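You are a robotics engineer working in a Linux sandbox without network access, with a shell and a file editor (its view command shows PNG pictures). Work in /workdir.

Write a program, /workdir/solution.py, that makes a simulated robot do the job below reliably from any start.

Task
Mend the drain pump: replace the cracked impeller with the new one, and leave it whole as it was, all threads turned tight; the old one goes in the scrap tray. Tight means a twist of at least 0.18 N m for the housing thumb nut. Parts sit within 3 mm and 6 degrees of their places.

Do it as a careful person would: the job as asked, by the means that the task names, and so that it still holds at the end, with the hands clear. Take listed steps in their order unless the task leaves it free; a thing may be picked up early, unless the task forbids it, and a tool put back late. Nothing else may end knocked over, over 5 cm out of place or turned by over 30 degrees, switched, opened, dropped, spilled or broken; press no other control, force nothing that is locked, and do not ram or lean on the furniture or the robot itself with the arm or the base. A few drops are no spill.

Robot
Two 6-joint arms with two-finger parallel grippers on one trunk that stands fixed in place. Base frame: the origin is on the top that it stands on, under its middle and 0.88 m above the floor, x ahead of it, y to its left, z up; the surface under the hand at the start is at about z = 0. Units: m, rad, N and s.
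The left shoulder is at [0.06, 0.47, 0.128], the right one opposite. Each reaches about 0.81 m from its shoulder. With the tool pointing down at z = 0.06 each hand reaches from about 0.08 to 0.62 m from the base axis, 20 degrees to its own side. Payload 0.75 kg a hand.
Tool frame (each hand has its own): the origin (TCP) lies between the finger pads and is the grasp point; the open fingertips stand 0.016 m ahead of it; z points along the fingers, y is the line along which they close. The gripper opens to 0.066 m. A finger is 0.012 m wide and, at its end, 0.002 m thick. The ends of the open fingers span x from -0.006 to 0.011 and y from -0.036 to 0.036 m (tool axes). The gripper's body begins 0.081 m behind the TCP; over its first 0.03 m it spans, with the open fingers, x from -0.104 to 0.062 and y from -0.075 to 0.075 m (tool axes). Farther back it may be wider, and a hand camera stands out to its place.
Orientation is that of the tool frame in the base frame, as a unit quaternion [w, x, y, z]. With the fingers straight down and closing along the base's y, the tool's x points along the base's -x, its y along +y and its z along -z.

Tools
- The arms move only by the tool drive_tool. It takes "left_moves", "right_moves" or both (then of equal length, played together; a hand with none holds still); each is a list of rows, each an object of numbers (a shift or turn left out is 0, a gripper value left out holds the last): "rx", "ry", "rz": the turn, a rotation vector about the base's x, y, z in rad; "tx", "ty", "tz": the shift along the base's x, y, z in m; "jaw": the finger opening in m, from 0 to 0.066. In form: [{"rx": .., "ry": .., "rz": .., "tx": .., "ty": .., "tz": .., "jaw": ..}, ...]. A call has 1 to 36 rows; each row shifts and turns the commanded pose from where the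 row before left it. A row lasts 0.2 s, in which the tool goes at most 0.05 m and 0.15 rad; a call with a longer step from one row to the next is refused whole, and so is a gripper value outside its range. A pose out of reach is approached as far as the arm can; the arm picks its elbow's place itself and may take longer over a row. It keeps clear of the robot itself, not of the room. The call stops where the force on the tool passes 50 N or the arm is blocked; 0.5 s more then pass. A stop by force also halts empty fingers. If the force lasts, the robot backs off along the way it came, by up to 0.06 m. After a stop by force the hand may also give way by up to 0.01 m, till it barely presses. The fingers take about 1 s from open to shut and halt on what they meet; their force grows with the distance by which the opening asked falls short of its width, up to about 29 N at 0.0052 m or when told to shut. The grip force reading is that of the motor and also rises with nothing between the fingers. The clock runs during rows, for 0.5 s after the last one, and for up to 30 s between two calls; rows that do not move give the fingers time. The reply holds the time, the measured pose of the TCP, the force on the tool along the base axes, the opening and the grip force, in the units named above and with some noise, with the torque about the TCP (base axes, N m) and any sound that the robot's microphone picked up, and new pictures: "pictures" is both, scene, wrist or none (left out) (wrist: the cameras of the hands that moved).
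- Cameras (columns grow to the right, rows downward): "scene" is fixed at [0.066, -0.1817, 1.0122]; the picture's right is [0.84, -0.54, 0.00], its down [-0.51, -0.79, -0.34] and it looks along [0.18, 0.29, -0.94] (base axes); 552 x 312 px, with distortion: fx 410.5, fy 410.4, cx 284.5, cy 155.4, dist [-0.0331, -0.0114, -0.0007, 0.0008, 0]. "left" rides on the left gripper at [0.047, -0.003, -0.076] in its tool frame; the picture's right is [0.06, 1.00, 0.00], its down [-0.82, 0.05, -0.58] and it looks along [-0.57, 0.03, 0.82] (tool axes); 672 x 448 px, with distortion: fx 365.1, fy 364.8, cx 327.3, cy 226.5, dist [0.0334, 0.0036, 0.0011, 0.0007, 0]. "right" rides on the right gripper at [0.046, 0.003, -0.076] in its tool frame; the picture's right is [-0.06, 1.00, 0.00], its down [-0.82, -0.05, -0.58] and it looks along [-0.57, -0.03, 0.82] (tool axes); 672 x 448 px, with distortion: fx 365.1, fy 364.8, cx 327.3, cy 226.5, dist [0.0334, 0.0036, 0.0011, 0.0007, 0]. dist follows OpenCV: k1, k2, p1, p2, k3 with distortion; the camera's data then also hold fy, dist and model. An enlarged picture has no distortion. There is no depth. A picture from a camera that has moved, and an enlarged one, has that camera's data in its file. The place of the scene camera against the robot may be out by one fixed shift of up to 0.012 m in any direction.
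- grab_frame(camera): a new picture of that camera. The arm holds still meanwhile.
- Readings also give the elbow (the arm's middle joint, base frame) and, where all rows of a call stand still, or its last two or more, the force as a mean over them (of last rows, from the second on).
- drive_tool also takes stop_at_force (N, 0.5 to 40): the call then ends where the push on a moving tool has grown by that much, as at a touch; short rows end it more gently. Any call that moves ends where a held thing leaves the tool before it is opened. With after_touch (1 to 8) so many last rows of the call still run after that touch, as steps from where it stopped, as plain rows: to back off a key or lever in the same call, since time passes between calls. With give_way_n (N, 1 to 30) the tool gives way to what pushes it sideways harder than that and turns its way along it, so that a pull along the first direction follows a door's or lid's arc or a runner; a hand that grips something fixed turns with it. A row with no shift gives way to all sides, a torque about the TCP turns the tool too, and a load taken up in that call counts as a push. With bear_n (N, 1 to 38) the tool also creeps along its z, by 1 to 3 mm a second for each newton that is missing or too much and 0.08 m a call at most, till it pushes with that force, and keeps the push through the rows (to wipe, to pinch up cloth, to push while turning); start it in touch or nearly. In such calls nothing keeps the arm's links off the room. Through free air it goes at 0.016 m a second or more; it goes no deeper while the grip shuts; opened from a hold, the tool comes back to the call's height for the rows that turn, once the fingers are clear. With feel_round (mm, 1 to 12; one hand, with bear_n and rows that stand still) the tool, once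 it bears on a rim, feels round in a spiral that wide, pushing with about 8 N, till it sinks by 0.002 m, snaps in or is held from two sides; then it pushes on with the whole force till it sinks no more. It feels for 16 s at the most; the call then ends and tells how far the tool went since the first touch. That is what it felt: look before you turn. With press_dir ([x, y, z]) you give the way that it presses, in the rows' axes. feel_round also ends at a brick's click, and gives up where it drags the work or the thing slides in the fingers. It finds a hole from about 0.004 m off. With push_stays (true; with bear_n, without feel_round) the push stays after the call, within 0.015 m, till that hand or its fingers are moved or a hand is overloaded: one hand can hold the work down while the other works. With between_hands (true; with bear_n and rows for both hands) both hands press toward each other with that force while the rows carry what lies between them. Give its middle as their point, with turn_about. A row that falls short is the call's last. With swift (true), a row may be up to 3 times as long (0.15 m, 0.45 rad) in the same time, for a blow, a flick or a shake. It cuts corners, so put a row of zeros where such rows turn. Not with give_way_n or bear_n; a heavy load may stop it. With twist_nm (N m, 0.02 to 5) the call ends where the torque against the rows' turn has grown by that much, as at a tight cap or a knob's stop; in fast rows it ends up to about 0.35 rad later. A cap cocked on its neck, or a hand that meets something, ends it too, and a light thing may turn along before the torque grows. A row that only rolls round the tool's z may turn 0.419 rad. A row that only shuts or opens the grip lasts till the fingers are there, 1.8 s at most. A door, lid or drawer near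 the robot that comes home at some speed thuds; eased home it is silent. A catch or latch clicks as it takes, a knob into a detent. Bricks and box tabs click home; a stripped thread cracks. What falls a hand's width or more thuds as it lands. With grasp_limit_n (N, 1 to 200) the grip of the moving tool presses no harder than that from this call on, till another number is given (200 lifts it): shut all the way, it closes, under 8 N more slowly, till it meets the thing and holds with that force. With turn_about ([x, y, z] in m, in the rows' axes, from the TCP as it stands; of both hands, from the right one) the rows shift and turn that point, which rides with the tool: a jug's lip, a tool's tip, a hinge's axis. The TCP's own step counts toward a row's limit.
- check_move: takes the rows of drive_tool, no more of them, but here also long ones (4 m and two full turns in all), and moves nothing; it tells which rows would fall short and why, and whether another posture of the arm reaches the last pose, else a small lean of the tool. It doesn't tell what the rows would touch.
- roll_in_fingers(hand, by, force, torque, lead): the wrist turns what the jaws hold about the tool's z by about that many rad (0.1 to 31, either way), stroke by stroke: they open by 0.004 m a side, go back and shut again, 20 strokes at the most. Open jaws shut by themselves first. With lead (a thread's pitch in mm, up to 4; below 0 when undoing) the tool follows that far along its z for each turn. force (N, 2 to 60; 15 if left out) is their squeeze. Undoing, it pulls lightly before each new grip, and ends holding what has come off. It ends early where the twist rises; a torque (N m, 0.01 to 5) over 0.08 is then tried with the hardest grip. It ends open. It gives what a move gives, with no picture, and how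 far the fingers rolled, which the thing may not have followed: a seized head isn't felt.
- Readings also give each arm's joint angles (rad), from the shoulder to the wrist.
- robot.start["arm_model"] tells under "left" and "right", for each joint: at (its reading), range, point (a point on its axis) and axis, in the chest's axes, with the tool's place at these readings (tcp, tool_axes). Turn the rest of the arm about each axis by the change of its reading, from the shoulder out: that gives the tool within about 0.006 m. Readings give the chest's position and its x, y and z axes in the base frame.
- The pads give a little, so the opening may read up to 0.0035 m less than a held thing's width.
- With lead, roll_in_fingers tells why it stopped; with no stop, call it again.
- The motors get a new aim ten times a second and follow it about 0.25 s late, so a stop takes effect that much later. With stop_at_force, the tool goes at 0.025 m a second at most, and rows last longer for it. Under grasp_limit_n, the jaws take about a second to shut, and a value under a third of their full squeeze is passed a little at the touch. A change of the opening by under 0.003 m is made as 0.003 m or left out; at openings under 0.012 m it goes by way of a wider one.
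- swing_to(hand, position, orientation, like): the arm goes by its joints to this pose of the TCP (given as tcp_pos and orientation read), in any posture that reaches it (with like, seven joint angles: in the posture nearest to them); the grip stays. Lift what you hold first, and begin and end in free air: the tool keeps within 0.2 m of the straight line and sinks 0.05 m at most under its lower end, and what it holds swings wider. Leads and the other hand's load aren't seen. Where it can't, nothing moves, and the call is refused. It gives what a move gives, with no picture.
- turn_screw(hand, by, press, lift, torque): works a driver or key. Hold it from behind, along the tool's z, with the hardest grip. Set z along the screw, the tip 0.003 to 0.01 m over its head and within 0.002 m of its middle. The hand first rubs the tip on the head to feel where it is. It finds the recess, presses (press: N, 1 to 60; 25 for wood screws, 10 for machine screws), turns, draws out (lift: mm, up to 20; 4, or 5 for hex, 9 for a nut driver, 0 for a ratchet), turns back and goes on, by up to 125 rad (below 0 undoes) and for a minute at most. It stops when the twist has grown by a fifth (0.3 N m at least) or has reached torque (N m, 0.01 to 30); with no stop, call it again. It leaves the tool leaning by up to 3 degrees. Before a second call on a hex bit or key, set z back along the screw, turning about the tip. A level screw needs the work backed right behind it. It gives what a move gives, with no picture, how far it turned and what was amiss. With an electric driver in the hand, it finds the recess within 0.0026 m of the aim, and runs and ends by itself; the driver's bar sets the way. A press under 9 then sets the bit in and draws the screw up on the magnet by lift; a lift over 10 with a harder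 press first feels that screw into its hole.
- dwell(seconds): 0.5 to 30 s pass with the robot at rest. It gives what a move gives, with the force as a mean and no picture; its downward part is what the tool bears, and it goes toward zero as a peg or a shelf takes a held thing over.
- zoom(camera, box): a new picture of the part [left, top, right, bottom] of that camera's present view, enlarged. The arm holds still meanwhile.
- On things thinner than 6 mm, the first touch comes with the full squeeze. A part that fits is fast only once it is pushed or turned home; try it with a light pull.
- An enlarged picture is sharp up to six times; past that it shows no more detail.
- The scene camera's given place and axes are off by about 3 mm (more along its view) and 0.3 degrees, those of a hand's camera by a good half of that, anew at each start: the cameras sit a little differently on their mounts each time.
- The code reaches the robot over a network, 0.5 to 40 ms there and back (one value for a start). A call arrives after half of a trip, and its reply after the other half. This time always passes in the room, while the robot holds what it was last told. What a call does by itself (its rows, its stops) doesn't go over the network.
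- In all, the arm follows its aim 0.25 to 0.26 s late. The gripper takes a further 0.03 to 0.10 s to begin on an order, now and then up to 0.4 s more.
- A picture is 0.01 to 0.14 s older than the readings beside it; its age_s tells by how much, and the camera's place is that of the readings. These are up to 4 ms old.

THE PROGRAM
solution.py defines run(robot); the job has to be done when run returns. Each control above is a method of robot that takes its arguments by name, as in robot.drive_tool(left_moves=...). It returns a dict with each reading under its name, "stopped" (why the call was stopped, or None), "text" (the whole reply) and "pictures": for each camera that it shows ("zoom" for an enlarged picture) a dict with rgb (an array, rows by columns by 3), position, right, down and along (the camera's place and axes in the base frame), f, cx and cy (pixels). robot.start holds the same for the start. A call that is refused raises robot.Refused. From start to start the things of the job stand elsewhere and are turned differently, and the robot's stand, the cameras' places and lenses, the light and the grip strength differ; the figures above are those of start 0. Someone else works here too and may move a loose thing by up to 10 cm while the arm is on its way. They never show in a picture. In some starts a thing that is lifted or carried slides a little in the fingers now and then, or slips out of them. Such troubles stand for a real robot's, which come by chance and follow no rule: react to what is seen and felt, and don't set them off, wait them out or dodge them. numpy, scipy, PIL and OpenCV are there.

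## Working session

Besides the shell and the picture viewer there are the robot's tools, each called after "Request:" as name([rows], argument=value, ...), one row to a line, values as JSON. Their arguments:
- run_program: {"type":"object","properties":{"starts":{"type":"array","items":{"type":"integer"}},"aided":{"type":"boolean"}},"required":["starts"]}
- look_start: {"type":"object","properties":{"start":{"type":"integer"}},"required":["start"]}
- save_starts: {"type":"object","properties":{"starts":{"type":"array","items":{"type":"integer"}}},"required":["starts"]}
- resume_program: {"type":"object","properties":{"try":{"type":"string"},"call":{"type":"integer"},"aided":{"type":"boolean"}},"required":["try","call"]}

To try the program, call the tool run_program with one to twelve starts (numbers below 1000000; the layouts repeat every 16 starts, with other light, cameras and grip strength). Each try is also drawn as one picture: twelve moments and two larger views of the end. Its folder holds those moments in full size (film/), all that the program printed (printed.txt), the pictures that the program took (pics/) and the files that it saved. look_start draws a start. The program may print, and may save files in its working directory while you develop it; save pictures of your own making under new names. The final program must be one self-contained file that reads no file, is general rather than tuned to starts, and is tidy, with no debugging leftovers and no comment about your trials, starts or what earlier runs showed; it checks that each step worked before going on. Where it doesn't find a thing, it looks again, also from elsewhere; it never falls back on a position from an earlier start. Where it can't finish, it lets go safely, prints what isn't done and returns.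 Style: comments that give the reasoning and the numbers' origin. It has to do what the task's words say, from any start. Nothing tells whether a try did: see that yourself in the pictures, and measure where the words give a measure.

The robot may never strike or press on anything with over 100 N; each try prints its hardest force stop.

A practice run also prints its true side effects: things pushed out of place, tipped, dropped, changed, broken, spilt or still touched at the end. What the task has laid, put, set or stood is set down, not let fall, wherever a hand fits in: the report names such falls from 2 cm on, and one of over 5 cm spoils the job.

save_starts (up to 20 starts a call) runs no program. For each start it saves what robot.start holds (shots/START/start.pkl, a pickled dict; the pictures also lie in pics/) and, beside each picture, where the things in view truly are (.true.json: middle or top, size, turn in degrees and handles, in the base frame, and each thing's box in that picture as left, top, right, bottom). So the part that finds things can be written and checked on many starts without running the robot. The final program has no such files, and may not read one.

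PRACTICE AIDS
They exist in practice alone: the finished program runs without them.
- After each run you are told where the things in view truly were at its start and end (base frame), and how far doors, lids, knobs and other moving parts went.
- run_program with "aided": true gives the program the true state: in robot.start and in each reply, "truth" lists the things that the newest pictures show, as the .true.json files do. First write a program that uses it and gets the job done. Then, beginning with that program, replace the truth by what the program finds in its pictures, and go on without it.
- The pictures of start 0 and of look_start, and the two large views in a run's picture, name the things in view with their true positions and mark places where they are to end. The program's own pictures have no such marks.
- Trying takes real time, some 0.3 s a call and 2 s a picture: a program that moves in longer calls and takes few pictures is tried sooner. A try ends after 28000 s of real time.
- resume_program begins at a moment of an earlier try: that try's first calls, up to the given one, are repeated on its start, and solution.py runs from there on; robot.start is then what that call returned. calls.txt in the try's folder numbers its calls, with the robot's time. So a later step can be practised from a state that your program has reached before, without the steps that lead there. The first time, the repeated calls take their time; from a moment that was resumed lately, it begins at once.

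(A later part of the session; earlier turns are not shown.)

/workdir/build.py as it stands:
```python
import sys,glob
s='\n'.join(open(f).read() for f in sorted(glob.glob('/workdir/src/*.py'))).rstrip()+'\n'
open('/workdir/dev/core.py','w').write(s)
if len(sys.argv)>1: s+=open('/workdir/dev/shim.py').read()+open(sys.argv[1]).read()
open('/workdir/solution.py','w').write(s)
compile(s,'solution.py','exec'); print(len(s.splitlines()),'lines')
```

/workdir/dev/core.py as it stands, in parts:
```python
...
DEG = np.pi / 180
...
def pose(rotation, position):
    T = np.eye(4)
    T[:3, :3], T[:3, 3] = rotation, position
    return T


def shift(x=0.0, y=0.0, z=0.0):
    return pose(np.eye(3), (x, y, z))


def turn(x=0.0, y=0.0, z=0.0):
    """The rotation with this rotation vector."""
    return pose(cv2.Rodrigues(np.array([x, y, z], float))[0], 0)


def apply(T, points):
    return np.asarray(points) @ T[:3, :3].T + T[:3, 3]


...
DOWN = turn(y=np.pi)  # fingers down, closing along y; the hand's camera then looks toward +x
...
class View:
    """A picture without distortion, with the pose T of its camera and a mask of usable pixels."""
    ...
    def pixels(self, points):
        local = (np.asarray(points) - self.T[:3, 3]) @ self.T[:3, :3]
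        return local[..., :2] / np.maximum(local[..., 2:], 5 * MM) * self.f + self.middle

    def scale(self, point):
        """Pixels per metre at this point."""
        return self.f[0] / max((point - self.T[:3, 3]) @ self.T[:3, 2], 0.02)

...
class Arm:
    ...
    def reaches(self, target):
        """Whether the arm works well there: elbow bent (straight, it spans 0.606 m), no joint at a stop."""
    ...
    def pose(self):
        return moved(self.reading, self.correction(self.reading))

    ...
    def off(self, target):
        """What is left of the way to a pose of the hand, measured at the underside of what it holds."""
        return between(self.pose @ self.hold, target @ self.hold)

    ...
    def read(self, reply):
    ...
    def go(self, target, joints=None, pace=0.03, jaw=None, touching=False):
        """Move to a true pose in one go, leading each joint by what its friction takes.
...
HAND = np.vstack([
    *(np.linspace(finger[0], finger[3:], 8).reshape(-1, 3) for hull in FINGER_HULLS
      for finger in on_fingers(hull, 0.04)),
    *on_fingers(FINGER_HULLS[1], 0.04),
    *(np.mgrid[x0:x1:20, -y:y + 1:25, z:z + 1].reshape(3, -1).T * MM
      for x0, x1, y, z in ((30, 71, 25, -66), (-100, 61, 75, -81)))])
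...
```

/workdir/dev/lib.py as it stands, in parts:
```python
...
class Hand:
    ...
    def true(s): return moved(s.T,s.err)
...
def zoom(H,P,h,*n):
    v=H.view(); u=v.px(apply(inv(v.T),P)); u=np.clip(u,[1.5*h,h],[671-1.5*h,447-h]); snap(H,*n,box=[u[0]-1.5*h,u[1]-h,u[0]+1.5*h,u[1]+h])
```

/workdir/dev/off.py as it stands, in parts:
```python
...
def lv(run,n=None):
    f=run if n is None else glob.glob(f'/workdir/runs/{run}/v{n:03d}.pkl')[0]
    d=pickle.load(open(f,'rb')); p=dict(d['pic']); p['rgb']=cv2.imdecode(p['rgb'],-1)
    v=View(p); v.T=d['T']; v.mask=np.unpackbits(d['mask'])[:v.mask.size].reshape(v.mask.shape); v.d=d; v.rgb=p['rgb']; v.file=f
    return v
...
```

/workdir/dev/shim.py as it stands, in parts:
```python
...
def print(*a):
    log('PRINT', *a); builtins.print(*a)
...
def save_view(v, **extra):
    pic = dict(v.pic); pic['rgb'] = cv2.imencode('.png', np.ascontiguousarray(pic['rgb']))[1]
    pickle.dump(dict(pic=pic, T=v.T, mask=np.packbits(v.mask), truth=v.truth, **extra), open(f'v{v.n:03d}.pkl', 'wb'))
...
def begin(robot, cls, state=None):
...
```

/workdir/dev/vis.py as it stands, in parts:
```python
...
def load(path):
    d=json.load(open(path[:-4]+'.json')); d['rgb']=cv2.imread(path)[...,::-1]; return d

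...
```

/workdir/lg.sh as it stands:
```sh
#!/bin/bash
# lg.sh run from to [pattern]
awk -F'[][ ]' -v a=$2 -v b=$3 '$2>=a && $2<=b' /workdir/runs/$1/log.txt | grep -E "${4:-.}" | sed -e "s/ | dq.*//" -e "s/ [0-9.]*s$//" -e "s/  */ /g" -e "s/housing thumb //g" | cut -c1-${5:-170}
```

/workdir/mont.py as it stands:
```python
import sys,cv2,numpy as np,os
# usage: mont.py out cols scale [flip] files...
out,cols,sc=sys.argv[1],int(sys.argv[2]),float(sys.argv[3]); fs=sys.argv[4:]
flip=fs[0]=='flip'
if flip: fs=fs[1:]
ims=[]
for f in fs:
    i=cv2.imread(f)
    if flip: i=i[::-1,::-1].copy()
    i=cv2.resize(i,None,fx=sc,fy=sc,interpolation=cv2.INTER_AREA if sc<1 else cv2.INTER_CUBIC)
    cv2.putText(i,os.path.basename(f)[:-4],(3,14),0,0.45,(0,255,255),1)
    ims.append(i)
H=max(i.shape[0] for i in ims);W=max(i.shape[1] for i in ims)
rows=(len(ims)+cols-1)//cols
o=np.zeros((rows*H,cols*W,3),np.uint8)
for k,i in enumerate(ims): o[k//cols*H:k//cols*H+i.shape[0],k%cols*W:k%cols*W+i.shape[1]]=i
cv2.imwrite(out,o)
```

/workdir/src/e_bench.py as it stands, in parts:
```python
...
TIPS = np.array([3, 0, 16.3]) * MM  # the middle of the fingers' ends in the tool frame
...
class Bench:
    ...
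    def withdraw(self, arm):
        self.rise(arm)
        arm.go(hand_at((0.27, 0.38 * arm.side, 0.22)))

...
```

```bash
cd /workdir && ./lg.sh 027_start48 1020 2000 'fit|gap|heard' 120 | awk 'NR<140' ; ls runs/027_start48/*.jpg | tail -3
```

```text
[1029 1451] fit v231 nut 0.89 [ 204.7 -263.6 -12.1] yaw 13.5 tilt 5.8 
[1032 1454] fit v232 nut 0.89 [ 203.1 -265.6 -12.8] yaw 13.4 tilt 5.8 
[1033 1454] fit v233 nut 0.87 [ 203.1 -265.6 -12.8] yaw 13.4 tilt 5.8 
[1036 1456] fit v234 nut 0.86 [ 201.8 -267.4 -12.5] yaw 13.3 tilt 5.8 
[1039 1458] fit v235 nut 0.87 [ 201.7 -267.5 -12.3] yaw 13.4 tilt 5.7 
[1042 1461] fit v236 nut 0.89 [ 201.7 -267.6 -12.2] yaw 13.4 tilt 5.7 
[1045 1463] fit v237 nut 0.89 [ 201.7 -267.6 -12.2] yaw 13.4 tilt 5.7 
[1053 1474] fit v238 nut 0.86 [ 201. -267.6 15.8] yaw 12.6 tilt 5.3 
[1063 1487] fit v239 pump 0.57 [245.8 60.6 88.7] yaw 0.9 tilt 4.3 
[1067 1491] fit v240 pump 0.84 [249.6 56.7 94.7] yaw -0.8 tilt 4.5 
[1070 1493] fit v241 pump 0.85 [246.4 57.3 94. ] yaw 0.4 tilt 0.2 
[1071 1493] fit v242 nut 0.90 [248.1 10.4 126.7] yaw 40.8 tilt 0.5 
[1072 1493] fit v243 pump 0.85 [246.8 57.3 94.3] yaw 0.4 tilt 0.0 
[1076 1498] fit v244 pump 0.84 [247. 57.6 94.1] yaw 0.4 tilt 0.1 
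[1080 1501] fit v245 pump 0.83 [246.8 57.1 94.4] yaw 0.5 tilt 0.1 
[1083 1503] fit v246 pump 0.76 [246.8 57.1 94.1] yaw 0.3 tilt 0.2 
[1086 1506] fit v247 pump 0.84 [246.8 57.4 94.5] yaw 0.5 tilt 0.1 
[1092 1512] fit v248 nut 0.90 [246.7 9.6 105.6] yaw 40.1 tilt 0.9 
[1093 1512] fit v249 pump 0.79 [246.9 57.4 94.2] yaw 0.4 tilt 0.1 
[1100 1520] fit v250 pump 0.88 [246.3 57.5 94.3] yaw 0.5 tilt 0.1 
[1103 1523] fit v251 pump 0.88 [246.9 57.3 94.2] yaw 0.3 tilt 0.2 
[1104 1523] fit v252 pump 0.88 [246.8 57.3 94.3] yaw 0.4 tilt 0.0 
[1108 1527] fit v253 pump 0.81 [247.1 57.1 94.4] yaw 0.2 tilt 0.6 
[1109 1527] fit v254 pump 0.82 [246.8 57.3 94.2] yaw 0.4 tilt 0.0 
[1112 1530] fit v255 pump 0.83 [246.7 57.4 94.1] yaw 0.4 tilt 0.1 
[1113 1530] fit v256 nut 0.90 [247.2 10.1 103.6] yaw 40.1 tilt 0.3 
[1113 1530] ## gap right thumb nut 2.36 []
[1117 1549] fit v257 pump 0.82 [246.9 57.5 94.2] yaw 0.5 tilt 0.1 
[1120 1552] fit v258 pump 0.82 [246.9 57.1 94.3] yaw 0.4 tilt 0.1 
[1121 1552] fit v259 nut 0.88 [247.2 10.1 102.7] yaw 39.8 tilt 0.3 
[1121 1552] ## gap right thumb nut 1.47 []
[1190 1615] fit v260 pump 0.80 [246.8 57.4 94.4] yaw 0.4 tilt 0.1 
[1193 1617] fit v261 pump 0.83 [246.6 57.3 94.1] yaw 0.4 tilt 0.2 
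[1194 1617] fit v262 nut 0.90 [247.2 10.1 102.1] yaw 39.8 tilt 0.4 
[1194 1617] ## gap right thumb nut 0.8 []
[1245 1664] fit v263 pump 0.88 [246.9 57.6 94.3] yaw 0.4 tilt 0.5 
[1248 1667] fit v264 pump 0.87 [246.6 56.8 94. ] yaw 0.5 tilt 0.5 
[1249 1667] fit v265 pump 0.85 [246.8 57.3 94.3] yaw 0.4 tilt 0.0 
[1252 1670] fit v266 pump 0.80 [247.1 57.5 94.7] yaw 0.1 tilt 0.1 
[1255 1673] fit v267 pump 0.77 [247.2 57.4 93.9] yaw 0.2 tilt 0.4 
[1256 1673] fit v268 pump 0.78 [246.4 57.1 94.4] yaw 0.6 tilt 0.5 
[1260 1676] fit v269 pump 0.84 [246.9 57.6 94.5] yaw 0.5 tilt 0.2 
[1263 1679] fit v270 pump 0.84 [246.9 57.1 94.1] yaw 0.5 tilt 0.2 
[1264 1679] fit v271 nut 0.88 [247.2 10.1 101.7] yaw 35.1 tilt 0.2 
[1264 1679] ## gap right thumb nut 0.43 []
[1332 1742] fit v272 pump 0.78 [246.6 57.4 94.4] yaw 0.4 tilt 0.1 
[1336 1746] fit v273 pump 0.82 [246.5 57.2 94.2] yaw 0.5 tilt 0.0 
[1340 1749] fit v274 pump 0.82 [247. 57.6 94. ] yaw 0.4 tilt 0.1 
[1341 1749] fit v275 nut 0.88 [247.2 10.1 101. ] yaw 34.7 tilt 0.2 
[1341 1749] ## gap right thumb nut -0.31 []
[1420 1822] fit v276 pump 0.79 [247.1 57.2 94.6] yaw 0.1 tilt 0.5 
[1423 1824] fit v277 pump 0.80 [246.5 57.2 94.3] yaw 0.6 tilt 0.5 
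[1426 1826] fit v278 pump 0.83 [246.8 57.4 94.1] yaw 0.3 tilt 0.2 
[1429 1829] fit v279 pump 0.83 [246.9 57.4 94.3] yaw 0.4 tilt 0.2 
[1430 1829] fit v280 nut 0.87 [247.2 10.1 100.3] yaw 38.9 tilt 0.2 
[1430 1829] ## gap right thumb nut -1.0 []
[1509 1901] fit v281 pump 0.80 [246.7 57.1 94.3] yaw 0.4 tilt 0.1 
[1512 1904] fit v282 pump 0.82 [246.5 57.2 94. ] yaw 0.5 tilt 0.0 
[1515 1906] fit v283 pump 0.79 [247.1 57.6 94.4] yaw 0.4 tilt 0.1 
[1516 1906] fit v284 nut 0.86 [247.2 10. 99.5] yaw 36.8 tilt 0.2 
[1516 1906] ## gap right thumb nut -1.8 []
[1575 1961] fit v285 pump 0.90 [246.9 57.2 94.2] yaw 0.5 tilt 0.4 
[1578 1964] fit v286 pump 0.88 [246.7 57.4 94.3] yaw 0.4 tilt 0.5 
[1579 1964] fit v287 pump 0.89 [246.8 57.3 94.2] yaw 0.4 tilt 0.0 
[1582 1966] fit v288 pump 0.82 [247. 57.2 94.6] yaw 0.4 tilt 0.1 
[1585 1969] fit v289 pump 0.77 [247.1 57.2 94. ] yaw 0.1 tilt 0.6 
[1589 1972] fit v290 pump 0.80 [246.9 57.4 94.3] yaw 0.4 tilt 0.2 
[1592 1974] fit v291 pump 0.80 [246.1 57.1 94.6] yaw 0.7 tilt 0.4 
[1593 1974] fit v292 pump 0.81 [246.8 57.3 94.3] yaw 0.4 tilt 0.0 
[1596 1977] fit v293 pump 0.81 [246.9 57.4 94. ] yaw 0.5 tilt 0.1 
[1597 1977] fit v294 nut 0.83 [247.2 10.1 98.9] yaw 44.7 tilt 0.2 
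[1597 1977] ## gap right thumb nut -2.36 []
[1634 2012] fit v295 pump 0.90 [247.1 57.8 94.2] yaw 0.4 tilt 0.6 
[1637 2014] fit v296 pump 0.87 [246.3 57.1 94.3] yaw 0.7 tilt 0.7 
[1638 2014] fit v297 pump 0.87 [247.2 57.4 94.3] yaw 0.1 tilt 0.6 
[1641 2018] fit v298 pump 0.79 [247.4 57.2 94.2] yaw 0.2 tilt 0.1 
[1645 2021] fit v299 pump 0.79 [246.4 57.4 94.3] yaw 0.5 tilt 0.5 
[1646 2021] fit v300 pump 0.78 [247.1 57.5 94.1] yaw 0.2 tilt 0.5 
[1649 2024] fit v301 pump 0.79 [246.4 57.2 94.2] yaw 0.7 tilt 0.4 
[1650 2024] fit v302 nut 0.87 [247.1 10.1 98.7] yaw 46.8 tilt 0.1 
[1650 2024] ## gap right thumb nut -2.6 []
[1718 2086] fit v303 pump 0.86 [246.8 57.5 94.3] yaw 0.5 tilt 0.1 
[1722 2089] fit v304 pump 0.79 [246.7 57.2 94.4] yaw 0.5 tilt 0.1 
[1726 2093] fit v305 pump 0.82 [246.8 57.4 94.3] yaw 0.4 tilt 0.1 
[1727 2093] fit v306 nut 0.84 [247.2 10.1 98.7] yaw 46.7 tilt 0.2 
[1727 2093] ## gap right thumb nut -2.6 []
[1763 2127] fit v307 pump 0.87 [247.1 57.2 94.2] yaw 0.5 tilt 0.6 
[1766 2130] fit v308 pump 0.87 [246.5 57.4 94.3] yaw 0.5 tilt 0.6 
[1767 2130] fit v309 pump 0.88 [246.8 57.3 94.3] yaw 0.4 tilt 0.0 
[1770 2133] fit v310 pump 0.80 [247.2 57.2 94.5] yaw 0.1 tilt 0.0 
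[1773 2135] fit v311 pump 0.77 [246.6 57.2 94.1] yaw 0.3 tilt 0.1 
[1776 2138] fit v312 pump 0.79 [247.4 57.6 94.3] yaw 0.3 tilt 0.5 
[1779 2140] fit v313 pump 0.79 [246.5 57.1 94.2] yaw 0.6 tilt 0.6 
[1782 2142] fit v314 pump 0.80 [246.5 57.4 94.1] yaw 0.5 tilt 0.0 
[1783 2142] fit v315 pump 0.80 [246.8 57.3 94.3] yaw 0.4 tilt 0.0 
[1786 2145] fit v316 pump 0.82 [246.9 57.2 94.3] yaw 0.4 tilt 0.2 
[1790 2148] fit v317 pump 0.82 [246.8 57.5 94.2] yaw 0.4 tilt 0.2 
[1793 2151] fit v318 pump 0.82 [246.9 57.3 94.1] yaw 0.3 tilt 0.0 
[1796 2153] fit v319 pump 0.82 [247. 57.2 94.7] yaw 0.3 tilt 0.1 
[1797 2153] fit v320 nut 0.87 [247.1 10.2 98.4] yaw 47.6 tilt 0.1 
[1797 2153] ## gap right thumb nut -2.86 []
[1865 2217] fit v321 pump 0.77 [246.6 57.5 94.3] yaw 0.5 tilt 0.3 
[1868 2220] fit v322 pump 0.84 [246.7 57.3 94.2] yaw 0.5 tilt 0.3 
[1869 2220] fit v323 nut 0.86 [247.1 10.1 97.8] yaw 47.9 tilt 0.1 
[1869 2220] ## gap right thumb nut -3.47 []
runs/027_start48/v321.jpg
runs/027_start48/v322.jpg
runs/027_start48/v323.jpg
```

View /workdir/runs/027_start48/film.png

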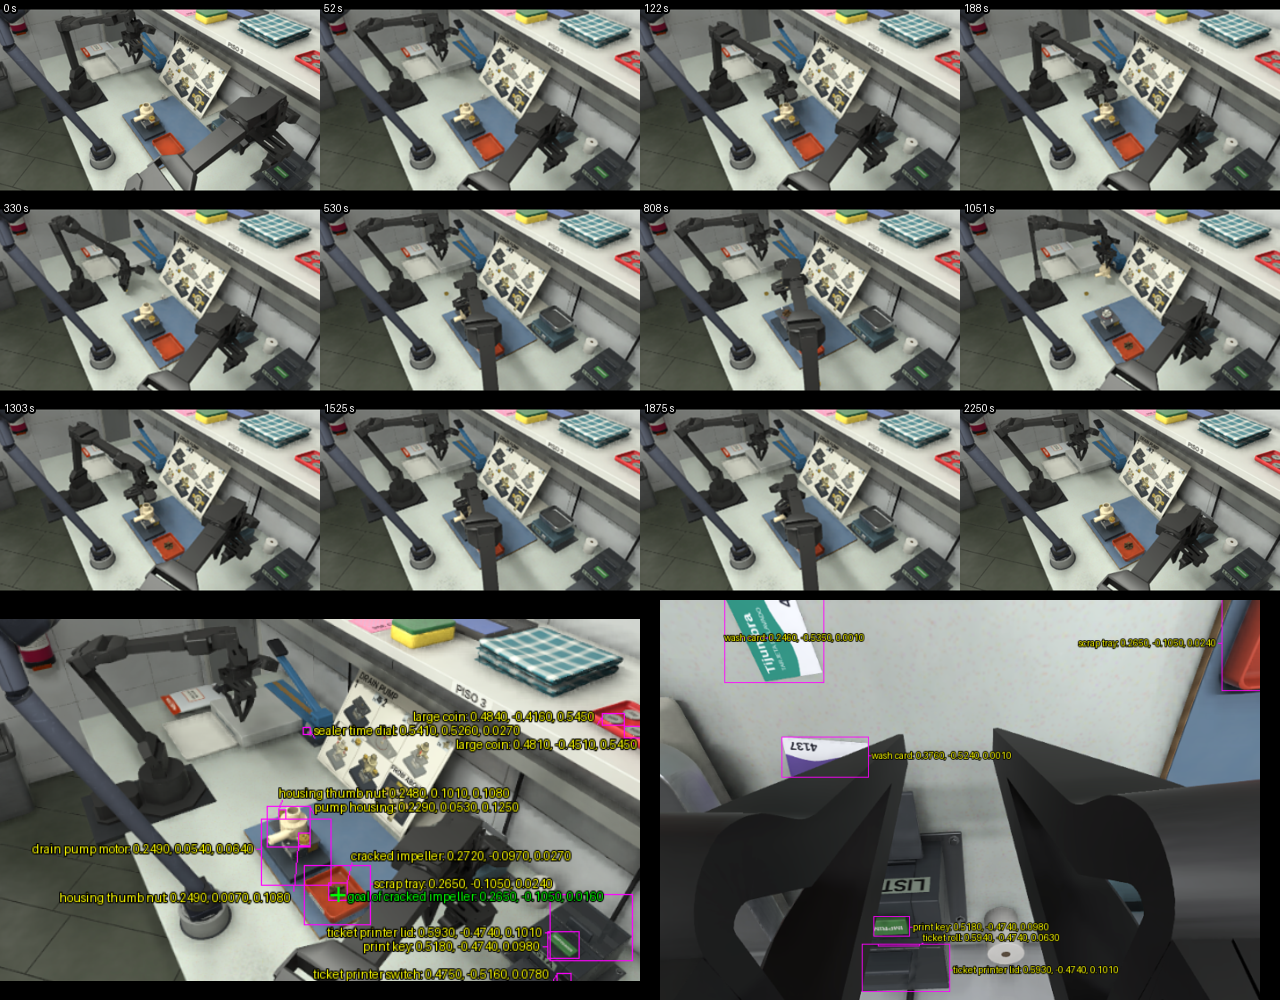

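```bash
cd /workdir && ./lg.sh 027_start48 300 420 'fit|heard|PRINT|STOP|grip' 150 | head -30; python3 mont.py /tmp/m.png 3 0.66 runs/027_start48/v{231,238,256,275,294,323}.jpg
```

```text
[302 611] fit v095 pump 0.85 [247.3 57.4 94. ] yaw 0.3 tilt 0.4 
[305 613] fit v096 pump 0.85 [246.6 57.4 94.6] yaw 0.4 tilt 0.1 
[306 615] ## grip right thumb nut 0.0242
[316 631] ## STOPPED stopped in row 7 (right hand): the held thing left the tool; the commanded pose is now the measured one
[317 632] PRINT Setback: the right thumb nut slipped out.
[328 643] fit v098 nut 0.75 [ 499.8 -182.3 21.6] yaw -2.6 tilt 39.4 
[331 648] fit v099 nut 0.28 [ 504.1 -188.5 28. ] yaw -11.0 tilt 38.8 
[333 648] fit v101 nut 0.17 [ 481.3 -209.9 23.5] yaw 3.8 tilt 28.8 
[338 652] fit v104 nut 0.86 [ 329. -326. -3.8] yaw 2.9 tilt 0.5 
[341 656] fit v105 nut 0.88 [ 328.8 -325.3 -3.1] yaw 2.6 tilt 0.5 
[353 672] fit v108 nut 0.89 [ 330.2 -329.1 -2.5] yaw 1.8 tilt 0.1 
[356 674] fit v109 nut 0.90 [ 330.3 -329.4 -2.4] yaw 1.6 tilt 0.2 
[357 674] fit v110 nut 0.90 [ 330.3 -329.3 -2.4] yaw 1.6 tilt 0.1 
[361 678] fit v111 nut 0.87 [ 330.5 -329.4 -2.1] yaw 1.6 tilt 0.2 
[362 679] ## grip right thumb nut 0.0242
[394 718] fit v112 nut 0.88 [ 201.2 -266.5 -2.9] yaw 15.3 tilt 0.2 
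[410 738] fit v115 pump 0.85 [245.3 57.3 94.4] yaw -0.2 tilt 0.5 
[413 741] fit v116 pump 0.90 [247.2 57.2 94.5] yaw 0.5 tilt 0.3 
[414 741] fit v117 pump 0.91 [246.8 57.3 94.2] yaw 0.4 tilt 0.0 
[417 744] fit v118 pump 0.86 [246.7 57.2 94.3] yaw 0.8 tilt 0.0 
[418 746] ## grip housing 0.0304
```

View /tmp/m.png

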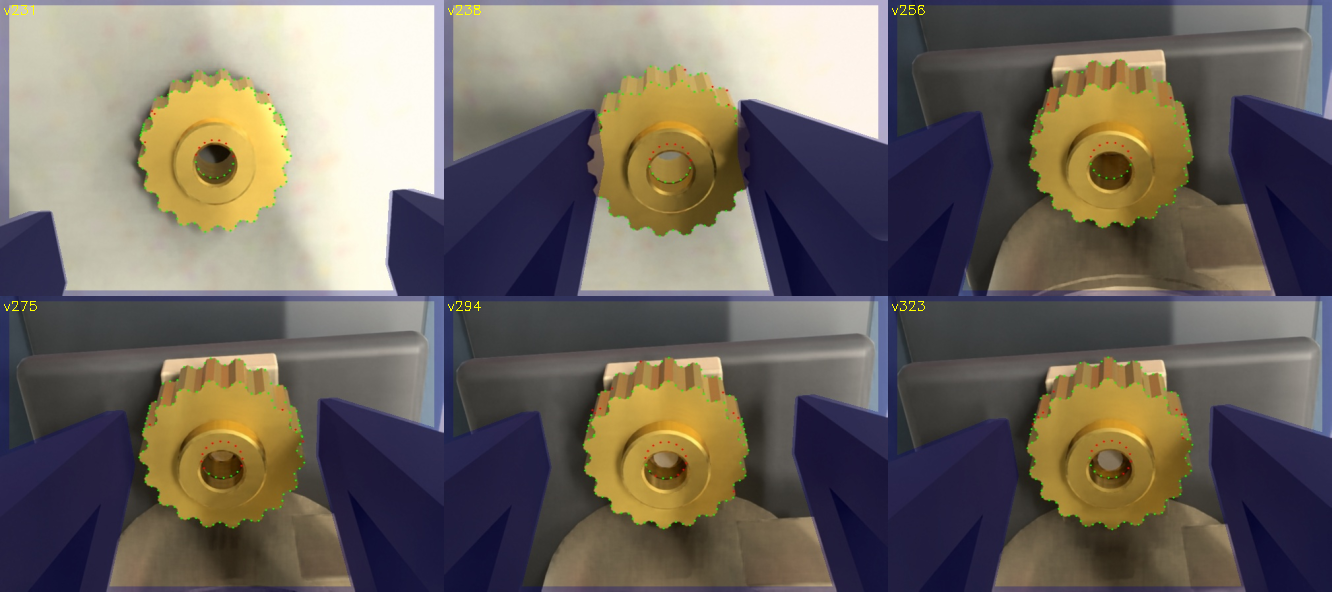

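```bash
cd /workdir && cat > /tmp/a.py <<'E'
exec(open('/workdir/dev/off.py').read())
for n in (172,175,176):
    v=lv('027_start56',n); cv2.imwrite(f'/tmp/w{n}.png',v.rgb[...,::-1])
E
python3 /tmp/a.py; python3 mont.py /tmp/m.png 2 1 /tmp/w172.png /tmp/w175.png /tmp/w176.png runs/027_start56/film/11_1098s.png; ls shots; python3 -c "import mujoco" ; python3 -c "import pybullet"; nproc
```

```text
0
1
10
1003
11
12
13
14
15
16
17
2
20012
26
27
3
32
4
5
6
7
8
9
999999
2Traceback (most recent call last):
  File "<string>", line 1, in <module>
    import pybullet
ModuleNotFoundError: No module named 'pybullet'
```

View /tmp/m.png

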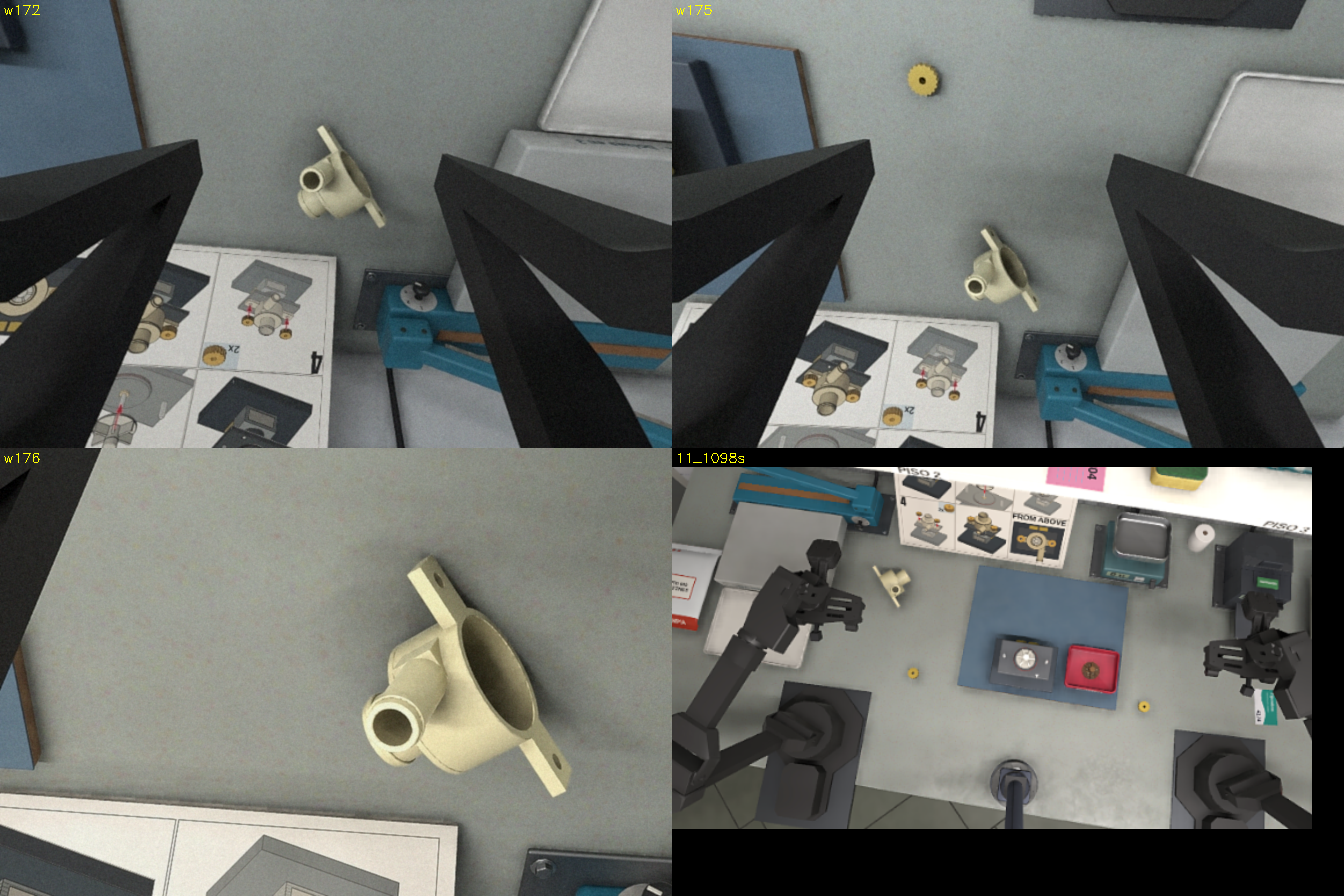

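```bash
cd /workdir && cat > dev/drop.py <<'E'
import mujoco, numpy as np, pickle
from scipy.spatial.transform import Rotation as R
def ring(r0,r1,z0,z1,n=16,pre=np.eye(4)):
    s=''
    for k in range(n):
        a=2*np.pi*k/n; Rz=R.from_euler('z',a).as_matrix(); p=pre[:3,:3]@(Rz@[(r0+r1)/2,0,(z0+z1)/2])+pre[:3,3]
        q=R.from_matrix(pre[:3,:3]@Rz).as_quat()[[3,0,1,2]]
        s+=f'<geom type="box" size="{(r1-r0)/2e3} {r1*np.tan(np.pi/n)/1e3} {(z1-z0)/2e3}" pos="{" ".join(map(str,p/1e3))}" quat="{" ".join(map(str,q))}"/>'
    return s
P=np.eye(4);P[:3,:3]=R.from_euler('y',-np.pi/2).as_matrix();P[:3,3]=(0,-18.6,19)
parts=dict(
 nut=ring(3.3,12.7,4,14,18)+ring(3.3,8,0,4),
 imp='<geom type="cylinder" size=".0211 .0008" pos="0 0 .0008"/>'+ring(3,6.55,1.3,22.4,12)+''.join(f'<geom type="box" size=".0078 .001 .0052" pos="{.0128*np.cos(a)} {.0128*np.sin(a)} .0065" euler="0 0 {np.degrees(a)}"/>' for a in np.radians(30+60*np.arange(6))),
 housing=ring(28,31,0,33,24)+ring(13,31,33,35.6,24)+ring(13,16,35.6,61.8)+ring(7.8,10,22,71.6,12,P)+''.join(f'<geom type="box" size=".01 .0135 .0034" pos="0 {y} .0034"/>' for y in (.0435,-.0435)))
rng=np.random.default_rng(0); out={}
for name,g in parts.items():
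    m=mujoco.MjModel.from_xml_string(f'<mujoco><option timestep=".001" cone="elliptic"/><default><geom friction=".6 .005 .0002" solref=".004 .5" density="1200"/></default><worldbody><geom type="plane" size="1 1 .1"/><body><freejoint/>{g}</body></worldbody></mujoco>')
    d=mujoco.MjData(m); res=[]
    print(name,m.body_mass[1],m.body_ipos[1]*1e3)
    for i in range(300):
        mujoco.mj_resetData(m,d); d.qpos[2]=rng.uniform(.06,.16); d.qpos[3:]=R.from_rotvec(rng.normal(size=3)*.3).as_quat()[[3,0,1,2]]; d.qvel[3:]=rng.normal(size=3)*6; d.qvel[:2]=rng.normal(size=2)*.1
        for _ in range(8):
            mujoco.mj_step(m,d,500)
            if abs(d.qvel).max()<.02: break
        res.append(d.xmat[1].reshape(3,3)[2].copy())
    out[name]=res; cl=[]
    for u in res:
        th=np.degrees(np.arccos(np.clip(u[2],-1,1))); az=np.degrees(np.arctan2(u[1],u[0])); per=dict(nut=1,imp=60,housing=360)[name]; az=(az+5)%per-5
        v=np.array([np.sin(np.radians(th))*np.cos(np.radians(az)),np.sin(np.radians(th))*np.sin(np.radians(az)),u[2]])
        for c in cl:
            if c[0]@v>np.cos(.17): c[1]+=1; break
        else: cl.append([v,1,th,az])
    for c in sorted(cl,key=lambda c:-c[1]): print('  n',c[1],'tilt',round(c[2]),'up az',round(c[3]))
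pickle.dump(out,open('/workdir/dev/drops.pkl','wb'))
E
time python3 dev/drop.py; python3 - <<'E'
import json,glob
for f in sorted(glob.glob('/workdir/shots/*/pics/*scene.true.json'))[:30]:
    d=json.load(open(f)); d=d if isinstance(d,list) else d.get('things',d)
    print(f.split('/')[3],[(t['centre'],t.get('tilt')) for t in d if 'new imp' in t['name']])
E
```

```text
nut 0.010242353791483645 [-3.35964898e-16  2.55850192e-16  8.21487444e+00]
  n 123 tilt 0 up az -4
  n 112 tilt 180 up az -4
  n 65 tilt 90 up az -4
imp 0.00880784276401285 [-3.84672147e-16 -5.28924203e-16  7.06186732e+00]
  n 105 tilt 12 up az 48
  n 91 tilt 138 up az 0
  n 47 tilt 1 up az 39
  n 26 tilt 26 up az 21
  n 8 tilt 180 up az 16
  n 7 tilt 18 up az -3
  n 4 tilt 24 up az 53
  n 3 tilt 143 up az 30
  n 3 tilt 39 up az 2
  n 3 tilt 48 up az 34
  n 2 tilt 45 up az 13
  n 1 tilt 38 up az 37
housing 0.0611138400075094 [-6.44845358 -2.56284693 23.22093698]
  n 169 tilt 0 up az 16
  n 64 tilt 121 up az 310
  n 50 tilt 127 up az 76
  n 12 tilt 90 up az 157
  n 2 tilt 120 up az 135
  n 2 tilt 120 up az 225
  n 1 tilt 149 up az 0
0 [([0.436, 0.214, 0.02], 29)]
1 [([0.454, 0.19, 0.019], 0)]
10 [([0.272, 0.214, 0.017], 29)]
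1003 [([0.323, 0.2, 0.015], 0)]
11 [([0.323, 0.2, 0.015], 0)]
12 [([0.444, 0.207, 0.004], 0)]
13 [([0.385, 0.152, 0.019], 0)]
14 [([0.356, -0.007, 0.02], 0)]
15 [([0.364, 0.206, 0.016], 0)]
16 [([0.435, 0.214, 0.021], 31)]
17 [([0.454, 0.19, 0.019], 0)]
2 [([0.327, 0.081, 0.018], 0)]
20012 [([0.444, 0.207, 0.004], 0)]
26 [([0.272, 0.214, 0.017], 29)]
27 [([0.323, 0.2, 0.015], 0)]
3 [([0.28, 0.191, 0.019], 0)]
32 [([0.436, 0.214, 0.02], 29)]
4 [([0.326, 0.091, 0.016], 0)]
5 [([0.414, 0.139, 0.016], 0)]
6 [([0.425, 0.195, 0.017], 0)]
7 [([0.462, 0.13, 0.023], 0)]
8 [([0.448, 0.142, 0.02], 0)]
9 [([0.269, 0.194, 0.016], 0)]
999999 [([0.364, 0.206, 0.016], 0)]
real	0m12.127s
user	0m12.274s
sys	0m0.052s
```

```bash
cd /workdir && ./lg.sh 027_start48 470 560 'fit|PRINT|err|grip|go' 150 | head -70; cat > dev/t_hand.py <<'E'
def run(robot):
    job = begin(robot, Repair)
    a = job.left
    print(a.limits)
    job.withdraw(job.right)
    for k, R in enumerate([turn(x=-80*DEG) @ DOWN, turn(x=-80*DEG) @ DOWN @ turn(z=80*DEG)]):
        T = shift(0.25, 0.0, 0.30) @ R
        print(a.reaches(T))
        a.go(T, jaw=0.04)
        sc = View(robot.grab_frame(camera='scene')['pictures']['scene'])
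        c = sc.pixels(apply(a.pose, (0, 0, -0.09))); h = np.array([1.77, 1]) * 0.15 * sc.scale(a.pose[:3, 3])
        c = np.clip(c, h, sc.size - 1 - h)
        v = View(robot.zoom(camera='scene', box=np.r_[c - h, c + h].round().astype(int).tolist())['pictures']['zoom'])
        save_view(v, hand=a.pose)
E
python3 build.py dev/t_hand.py
```

```text
[471 814] go r [ -0.9 5.7 -13.8] [-0.5 0.9 0.2] -> [-2.1 -0.7 -1.4] [-0. 0.5 0.2] F -2.1 w 0.0299
[472 814] fit v124 pump 0.82 [247.1 57.5 93.8] yaw 0.4 tilt 0.5 
[472 814] err r [-2.6 1.8 2.1] [-1.1 0.2 0.3]
[473 814] fit v125 pump 0.81 [246.9 57.4 94.1] yaw 0.5 tilt 0.2 
[473 814] err r [-2.9 1.8 2.2] [-1.2 0.2 0.2]
[475 816] go r [ -2. 5.5 -26.2] [0.4 0.4 0.3] -> [ 0.3 -1.6 -1.3] [ 0. -0. 0.] F 2.5 w 0.0299
[476 816] fit v126 pump 0.90 [246.8 57.1 94.6] yaw 0.2 tilt 0.4 
[476 816] err r [-2.7 1.8 1.9] [-0.9 0. 0.3]
[478 819] go r [3, 4, 5] [ 0.1 -1.6 -1. ] [-0.3 -0.3 -0.2] -> [ 0.8 -0.7 -2.1] [-0.1 -0.5 0.3] F -1.3 w 0.0299
[479 819] fit v127 pump 0.80 [247.1 56.3 94.6] yaw 1.3 tilt 1.7 
[479 819] err r [-4.1 3.1 1.5] [-2.6 -0.1 -0.6]
[481 821] go r [1, 3, 4, 5] [ 2.2 -2. -1.7] [0.3 1.2 1.2] -> [0. 0.6 0.5] [1.4 2. 0.3] F -1.5 w 0.0299
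[482 821] fit v128 pump 0.73 [245.7 56.9 96.4] yaw -0.2 tilt 1.7 
[482 821] err r [-3.6 2.7 -0.6] [-3. -1.8 0.1]
[484 824] go r [-0.5 1. 2.6] [ 0. 3. -0.3] -> [ 2.3 -2.1 -1. ] [-0.3 0.6 -0.5] F -1.2 w 0.0299
[485 824] fit v129 pump 0.76 [248.2 58.2 92.5] yaw 1.3 tilt 1.2 
[485 824] err r [-4.6 2.7 1.2] [-2.9 -0.5 -0.8]
[487 826] go r [1, 3, 4, 5] [ 3.3 -2.1 -2.8] [0.9 0.1 0.4] -> [ 1.4 -1.1 -0.2] [1.3 0.7 0.1] F 1.3 w 0.0299
[488 826] fit v130 pump 0.75 [246.2 56.4 96.3] yaw -0.0 tilt 1.4 
[488 826] err r [-4.7 3. -0.8] [-3.6 -1.8 -0.4]
[490 829] go r [ 1.5 -1.4 1.8] [ 0.4 1.8 -0.3] -> [ 1.5 -1.7 0.7] [-0.1 0.3 -0.3] F -1.0 w 0.0299
[491 829] fit v131 pump 0.59 [247.4 58.2 93.9] yaw 1.4 tilt 1.6 
[491 829] err r [-6.4 2.1 -0.6] [-5.1 -2.4 -1.4]
[494 832] go r [ 3.2 -0.8 0.5] [-0.2 1.9 0.7] -> [ 0.5 -0.5 -0.2] [0.2 0.4 0.2] F -1.5 w 0.0299
[495 832] fit v132 pump 0.68 [247.1 56.8 94.1] yaw -0.8 tilt 5.8 
[495 832] err r [-2.7 2.5 -0.5] [ 0.4 -0.5 -0.2]
[497 835] go r [-3.2 -0.9 -0.3] [ 0. -5.4 -1.1] -> [ 0.6 0.3 -4.2] [ 0. -0.2 0.4] F 0.4 w 0.0299
[498 835] fit v133 pump 0.81 [246. 58.4 92.6] yaw 0.2 tilt 2.2 
[498 835] err r [-3.5 1.9 1.2] [-1.8 -0.6 0. ]
[498 835] PRINT Setback: the hand does not get to its place.
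[502 840] go r [ 0. 0. 62.] [0. 0. 0.] -> [ 0.5 -1.2 -0.7] [-0.1 -0. -0.3] F -4.1 w 0.0419
[504 844] go r [-111.5 -175.6 73.3] [-10.1 12.5 -90.5] -> [1.2 0.8 1.5] [-0.3 -0.8 -0.4] F 2.3 w 0.066
[506 844] fit v135 tray 0.85 [260.1 -97.2 13.7] yaw 0.5 tilt 1.9 
[509 850] go r [ 91.3 23.6 -66.2] [-0.3 -0.8 -0.4] -> [2. 0.4 1.5] [-0.1 -0.8 -0.4] F -1.9 w 0.066
[510 850] fit v136 tray 0.85 [ 261.3 -100. 12.4] yaw 0.3 tilt 0.8 
[512 855] go r [ 25.8 143.2 -4.8] [ 12.4 -12.4 89.4] -> [-6.1 2.1 -0.5] [0.3 0.2 0.8] F -2.6 w 0.0299
[514 857] go r [ -6.1 2.1 -30.3] [0.3 0.2 0.8] -> [ 0.1 0. -1.8] [ 0. 0.3 -0. ] F 2.6 w 0.0299
[515 857] fit v137 pump 0.87 [247. 58.5 93.5] yaw -0.1 tilt 1.7 
[515 857] err r [-1.3 1.3 2. ] [-0.4 0.2 0.6]
[517 860] go r [ -2.2 4.6 -17.1] [ 0.4 -1.3 -0.5] -> [1. 0.2 0.6] [ 0.3 -0. -0. ] F -1.5 w 0.0299
[518 860] fit v138 pump 0.83 [247.4 56.4 95.3] yaw 1.0 tilt 0.9 
[518 860] err r [-2.7 1.6 0.8] [-1. -0.5 0. ]
[519 860] fit v139 pump 0.82 [246.9 57.3 94.4] yaw 0.2 tilt 1.3 
[519 860] err r [-1.3 1.5 0.7] [ 0.3 -0.2 0.2]
[521 863] go r [ 1. 6.4 -22.3] [-0.4 -0.6 0.3] -> [ 0.5 -0.6 -1. ] [-0.2 -0.1 0. ] F 2.1 w 0.0299
[522 863] fit v140 pump 0.81 [247.3 57.3 92.7] yaw 0.5 tilt 2.4 
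[522 863] err r [-3.5 2.2 2.2] [-2.1 -0.2 0.2]
[524 865] go r [ 2.7 -1.3 -2.5] [0.7 2.1 0.1] -> [2.3 0.1 1.6] [ 0. 0.4 -0.4] F 2.4 w 0.0299
[525 865] fit v141 pump 0.88 [246.6 57.5 94.2] yaw -0.0 tilt 1.2 
[525 865] err r [-2.5 2.2 2.3] [-1. 0.4 0.6]
[527 867] go r [1, 3, 4, 5] [1.3 0.1 1.5] [ 0.2 -0.8 -0.8] -> [ 0.3 -0.4 -4.1] [-0.3 -0.5 0.1] F 0.4 w 0.0299
[528 867] fit v142 pump 0.78 [247.3 56.8 94.9] yaw 1.5 tilt 1.7 
[528 867] err r [-4.2 2.7 1.6] [-2.6 -0.1 -0.5]
[530 870] go r [1, 3, 4, 5] [ 2. -0.9 -3.4] [-0.4 1.2 1.2] -> [-0.2 1.3 1.7] [0.8 1.8 0.2] F -0.7 w 0.0299
[531 870] fit v143 pump 0.72 [246. 56.8 95.9] yaw -0.4 tilt 1.2 
[531 870] err r [-3.7 2.6 -0.1] [-2.6 -1.4 0.3]
[533 873] go r [-0.7 1.4 3.4] [-0.3 2.2 -0.6] -> [ 1.2 -1. -0.2] [-0.1 0.5 -0.1] F -1.3 w 0.0299
[534 873] fit v144 pump 0.74 [246.5 56.8 95.7] yaw 0.4 tilt 0.8 
[534 873] err r [-3.4 2.5 -1.6] [-2.4 -2.1 0.3]
[537 876] go r [3, 4, 5] [ 0.9 -0.9 1.3] [-0.9 0.6 -0.1] -> [-0.1 -0.7 2. ] [-0.8 0.8 0.2] F 1.5 w 0.0299
[538 876] fit v145 pump 0.72 [247. 57.5 93.8] yaw 0.7 tilt 0.4 
[538 876] err r [-3.7 2.5 -1.1] [-2.7 -2. 0. ]
[539 878] ## grip cracked impeller 0.0115
[540 879] go r [0. 0. 6.] [0. 0. 0.] -> [0.1 0.7 5.7] [ 0.3 -0. 0.3] F -16.1 w 0.0115
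[541 880] go r [ 0.1 0.7 11.7] [ 0.3 -0. 0.3] -> [ 0.9 0. -0.6] [-0.2 -0.1 -0.2] F -4.3 w 0.0115
[542 882] go r [0.9 0. 5.4] [-0.2 -0.1 -0.2] -> [ 1. -0.2 0.2] [-0.1 -0.2 -0. ] F -1.7 w 0.0115
[543 883] go r [ 1. -0.2 6.2] [-0.1 -0.2 -0. ] -> [-0.3 0.1 -0.6] [0.1 0.1 0.2] F -3.2 w 0.0115
[545 884] fit v146 pump 0.63 [245.7 56.1 100.6] yaw 1.5 tilt 3.3 
[545 884] err r [-3.2 0.6 -7.5] [-2.3 -5.2 -1.2]
[547 887] go r [ 0. 0. 52.3] [0. 0. 0.] -> [ 0.7 -1.3 0.2] [-0.2 -0. -0.3] F -3.3 w 0.0115
1452 lines
```

Request:
run_program(starts=[56], aided=true)

```text
start 56: the program ran to its end; ended at 16 s after 11 calls; force stops 0; side effects: none; picture: runs/028_start56/film.png
truly, at the start (base frame, m): pump housing middle [0.253, 0.009, 0.121], turned -92.0 degrees; new impeller middle [0.448, 0.142, 0.02], turned -83.0 degrees; housing thumb nut middle [0.275, 0.055, 0.104], turned -92.0 degrees; housing thumb nut middle [0.271, -0.039, 0.104], turned -92.0 degrees; cracked impeller middle [0.273, 0.008, 0.109], turned -92.0 degrees; drainer scrap top [0.282, -0.152, 0.012], turned -92.0 degrees; drain pump motor middle [0.273, 0.008, 0.06], turned -92.0 degrees; sponge middle [0.482, -0.149, 0.553]; scrap tray middle [0.282, -0.152, 0.021], turned -92.0 degrees; order card middle [0.482, -0.019, 0.538], turned 178.0 degrees; drain pump work board middle [0.357, -0.035, 0.002], turned -92.0 degrees; counter zero key middle [0.52, -0.249, 0.029], slid to -0.0 (shut 0.0, open 0.003); folded tea towel middle [0.562, -0.312, 0.545], turned -91.0 degrees; token counter switch middle [0.512, -0.284, 0.026], turned to -0.0 degrees (shut 0.0, open 40.0); folded tea towel middle [0.562, -0.311, 0.561], turned -94.0 degrees; token counter weighing pan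 middle [0.599, -0.234, 0.082], slid to 0.0 (shut -0.002, open 0.024)
truly, at the end (base frame, m): pump housing middle [0.253, 0.009, 0.121], turned -92.0 degrees; new impeller middle [0.448, 0.142, 0.02], turned -83.0 degrees; housing thumb nut middle [0.275, 0.055, 0.104], turned -92.0 degrees; housing thumb nut middle [0.271, -0.039, 0.104], turned -92.0 degrees; cracked impeller middle [0.273, 0.008, 0.109], turned -92.0 degrees; drainer scrap top [0.282, -0.152, 0.012], turned -92.0 degrees; drain pump motor middle [0.273, 0.008, 0.06], turned -92.0 degrees; wash card middle [0.246, -0.581, -0.003], turned -177.0 degrees; scrap tray middle [0.282, -0.152, 0.021], turned -92.0 degrees; print key middle [0.521, -0.531, 0.095], slid to -0.0 (shut 0.0, open 0.003); wash card middle [0.377, -0.576, -0.003], turned -100.0 degrees; drain pump work board middle [0.357, -0.035, 0.002], turned -92.0 degrees; order card middle [0.482, -0.019, 0.538], turned 178.0 degrees; token counter switch middle [0.512, -0.284, 0.026], turned to -0.0 degrees (shut 0.0, open 40.0); counter zero key middle [0.52, -0.249, 0.029], slid to -0.0 (shut 0.0, open 0.003); sponge middle [0.482, -0.149, 0.553]
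truly, parts that move: counter zero key slides from 0 (shut) to 3 (open) mm: -0 at the start, -0 to -0 on the way, -0 at the end; token counter switch turns from 0 (shut) to 40 (open) degrees: -0 at the start, -0 to -0 on the way, -0 at the end; token counter weighing pan slides from -2 (shut) to 24 (open) mm: 0 at the start, 0 to 0 on the way, 0 at the end; ticket printer switch turns from 0 (shut) to 40 (open) degrees: 40 at the start, 40 to 40 on the way, 40 at the end; print key slides from 0 (shut) to 3 (open) mm: -0 at the start, -0 to -0 on the way, -0 at the end; ticket printer lid turns from 0 (shut) to 100 (open) degrees: -0 at the start, -0 to -0 on the way, -0 at the end
[[-3.0543  3.0543]
 [-1.8151  1.2217]
 [ 0.0349  3.1067]
 [-3.0543  3.0543]
 [-1.8326  2.1991]
 [-3.0543  3.0543]]
True
True
```

```bash
cd /workdir && cat > /tmp/a.py <<'E'
exec(open('/workdir/dev/off.py').read())
for k,f in enumerate(sorted(glob.glob('runs/028_start56/v*.pkl'))):
    v=lv(f); im=v.rgb[...,::-1].copy(); im=(255*(im/255)**0.55).astype(np.uint8); T=v.d['hand']
    for p in v.pixels(apply(T,HAND)): cv2.circle(im,tuple(p.astype(int).tolist()),1,(0,0,255),-1)
    for s in (1,-1):
        a=v.pixels(apply(T,[TIPS,TIPS+0.2*np.array([s*np.cos(45*DEG),0,-np.sin(45*DEG)])])).astype(int)
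        cv2.line(im,tuple(a[0].tolist()),tuple(a[1].tolist()),(0,255,0),1)
    cv2.imwrite(f'/tmp/h{k}.png',im); print(im.shape)
E
python3 /tmp/a.py; python3 mont.py /tmp/m.png 2 1 /tmp/h0.png /tmp/h1.png runs/027_start48/v{128,131,141,146}.jpg
```

```text
(315, 552, 3)
(315, 552, 3)
```

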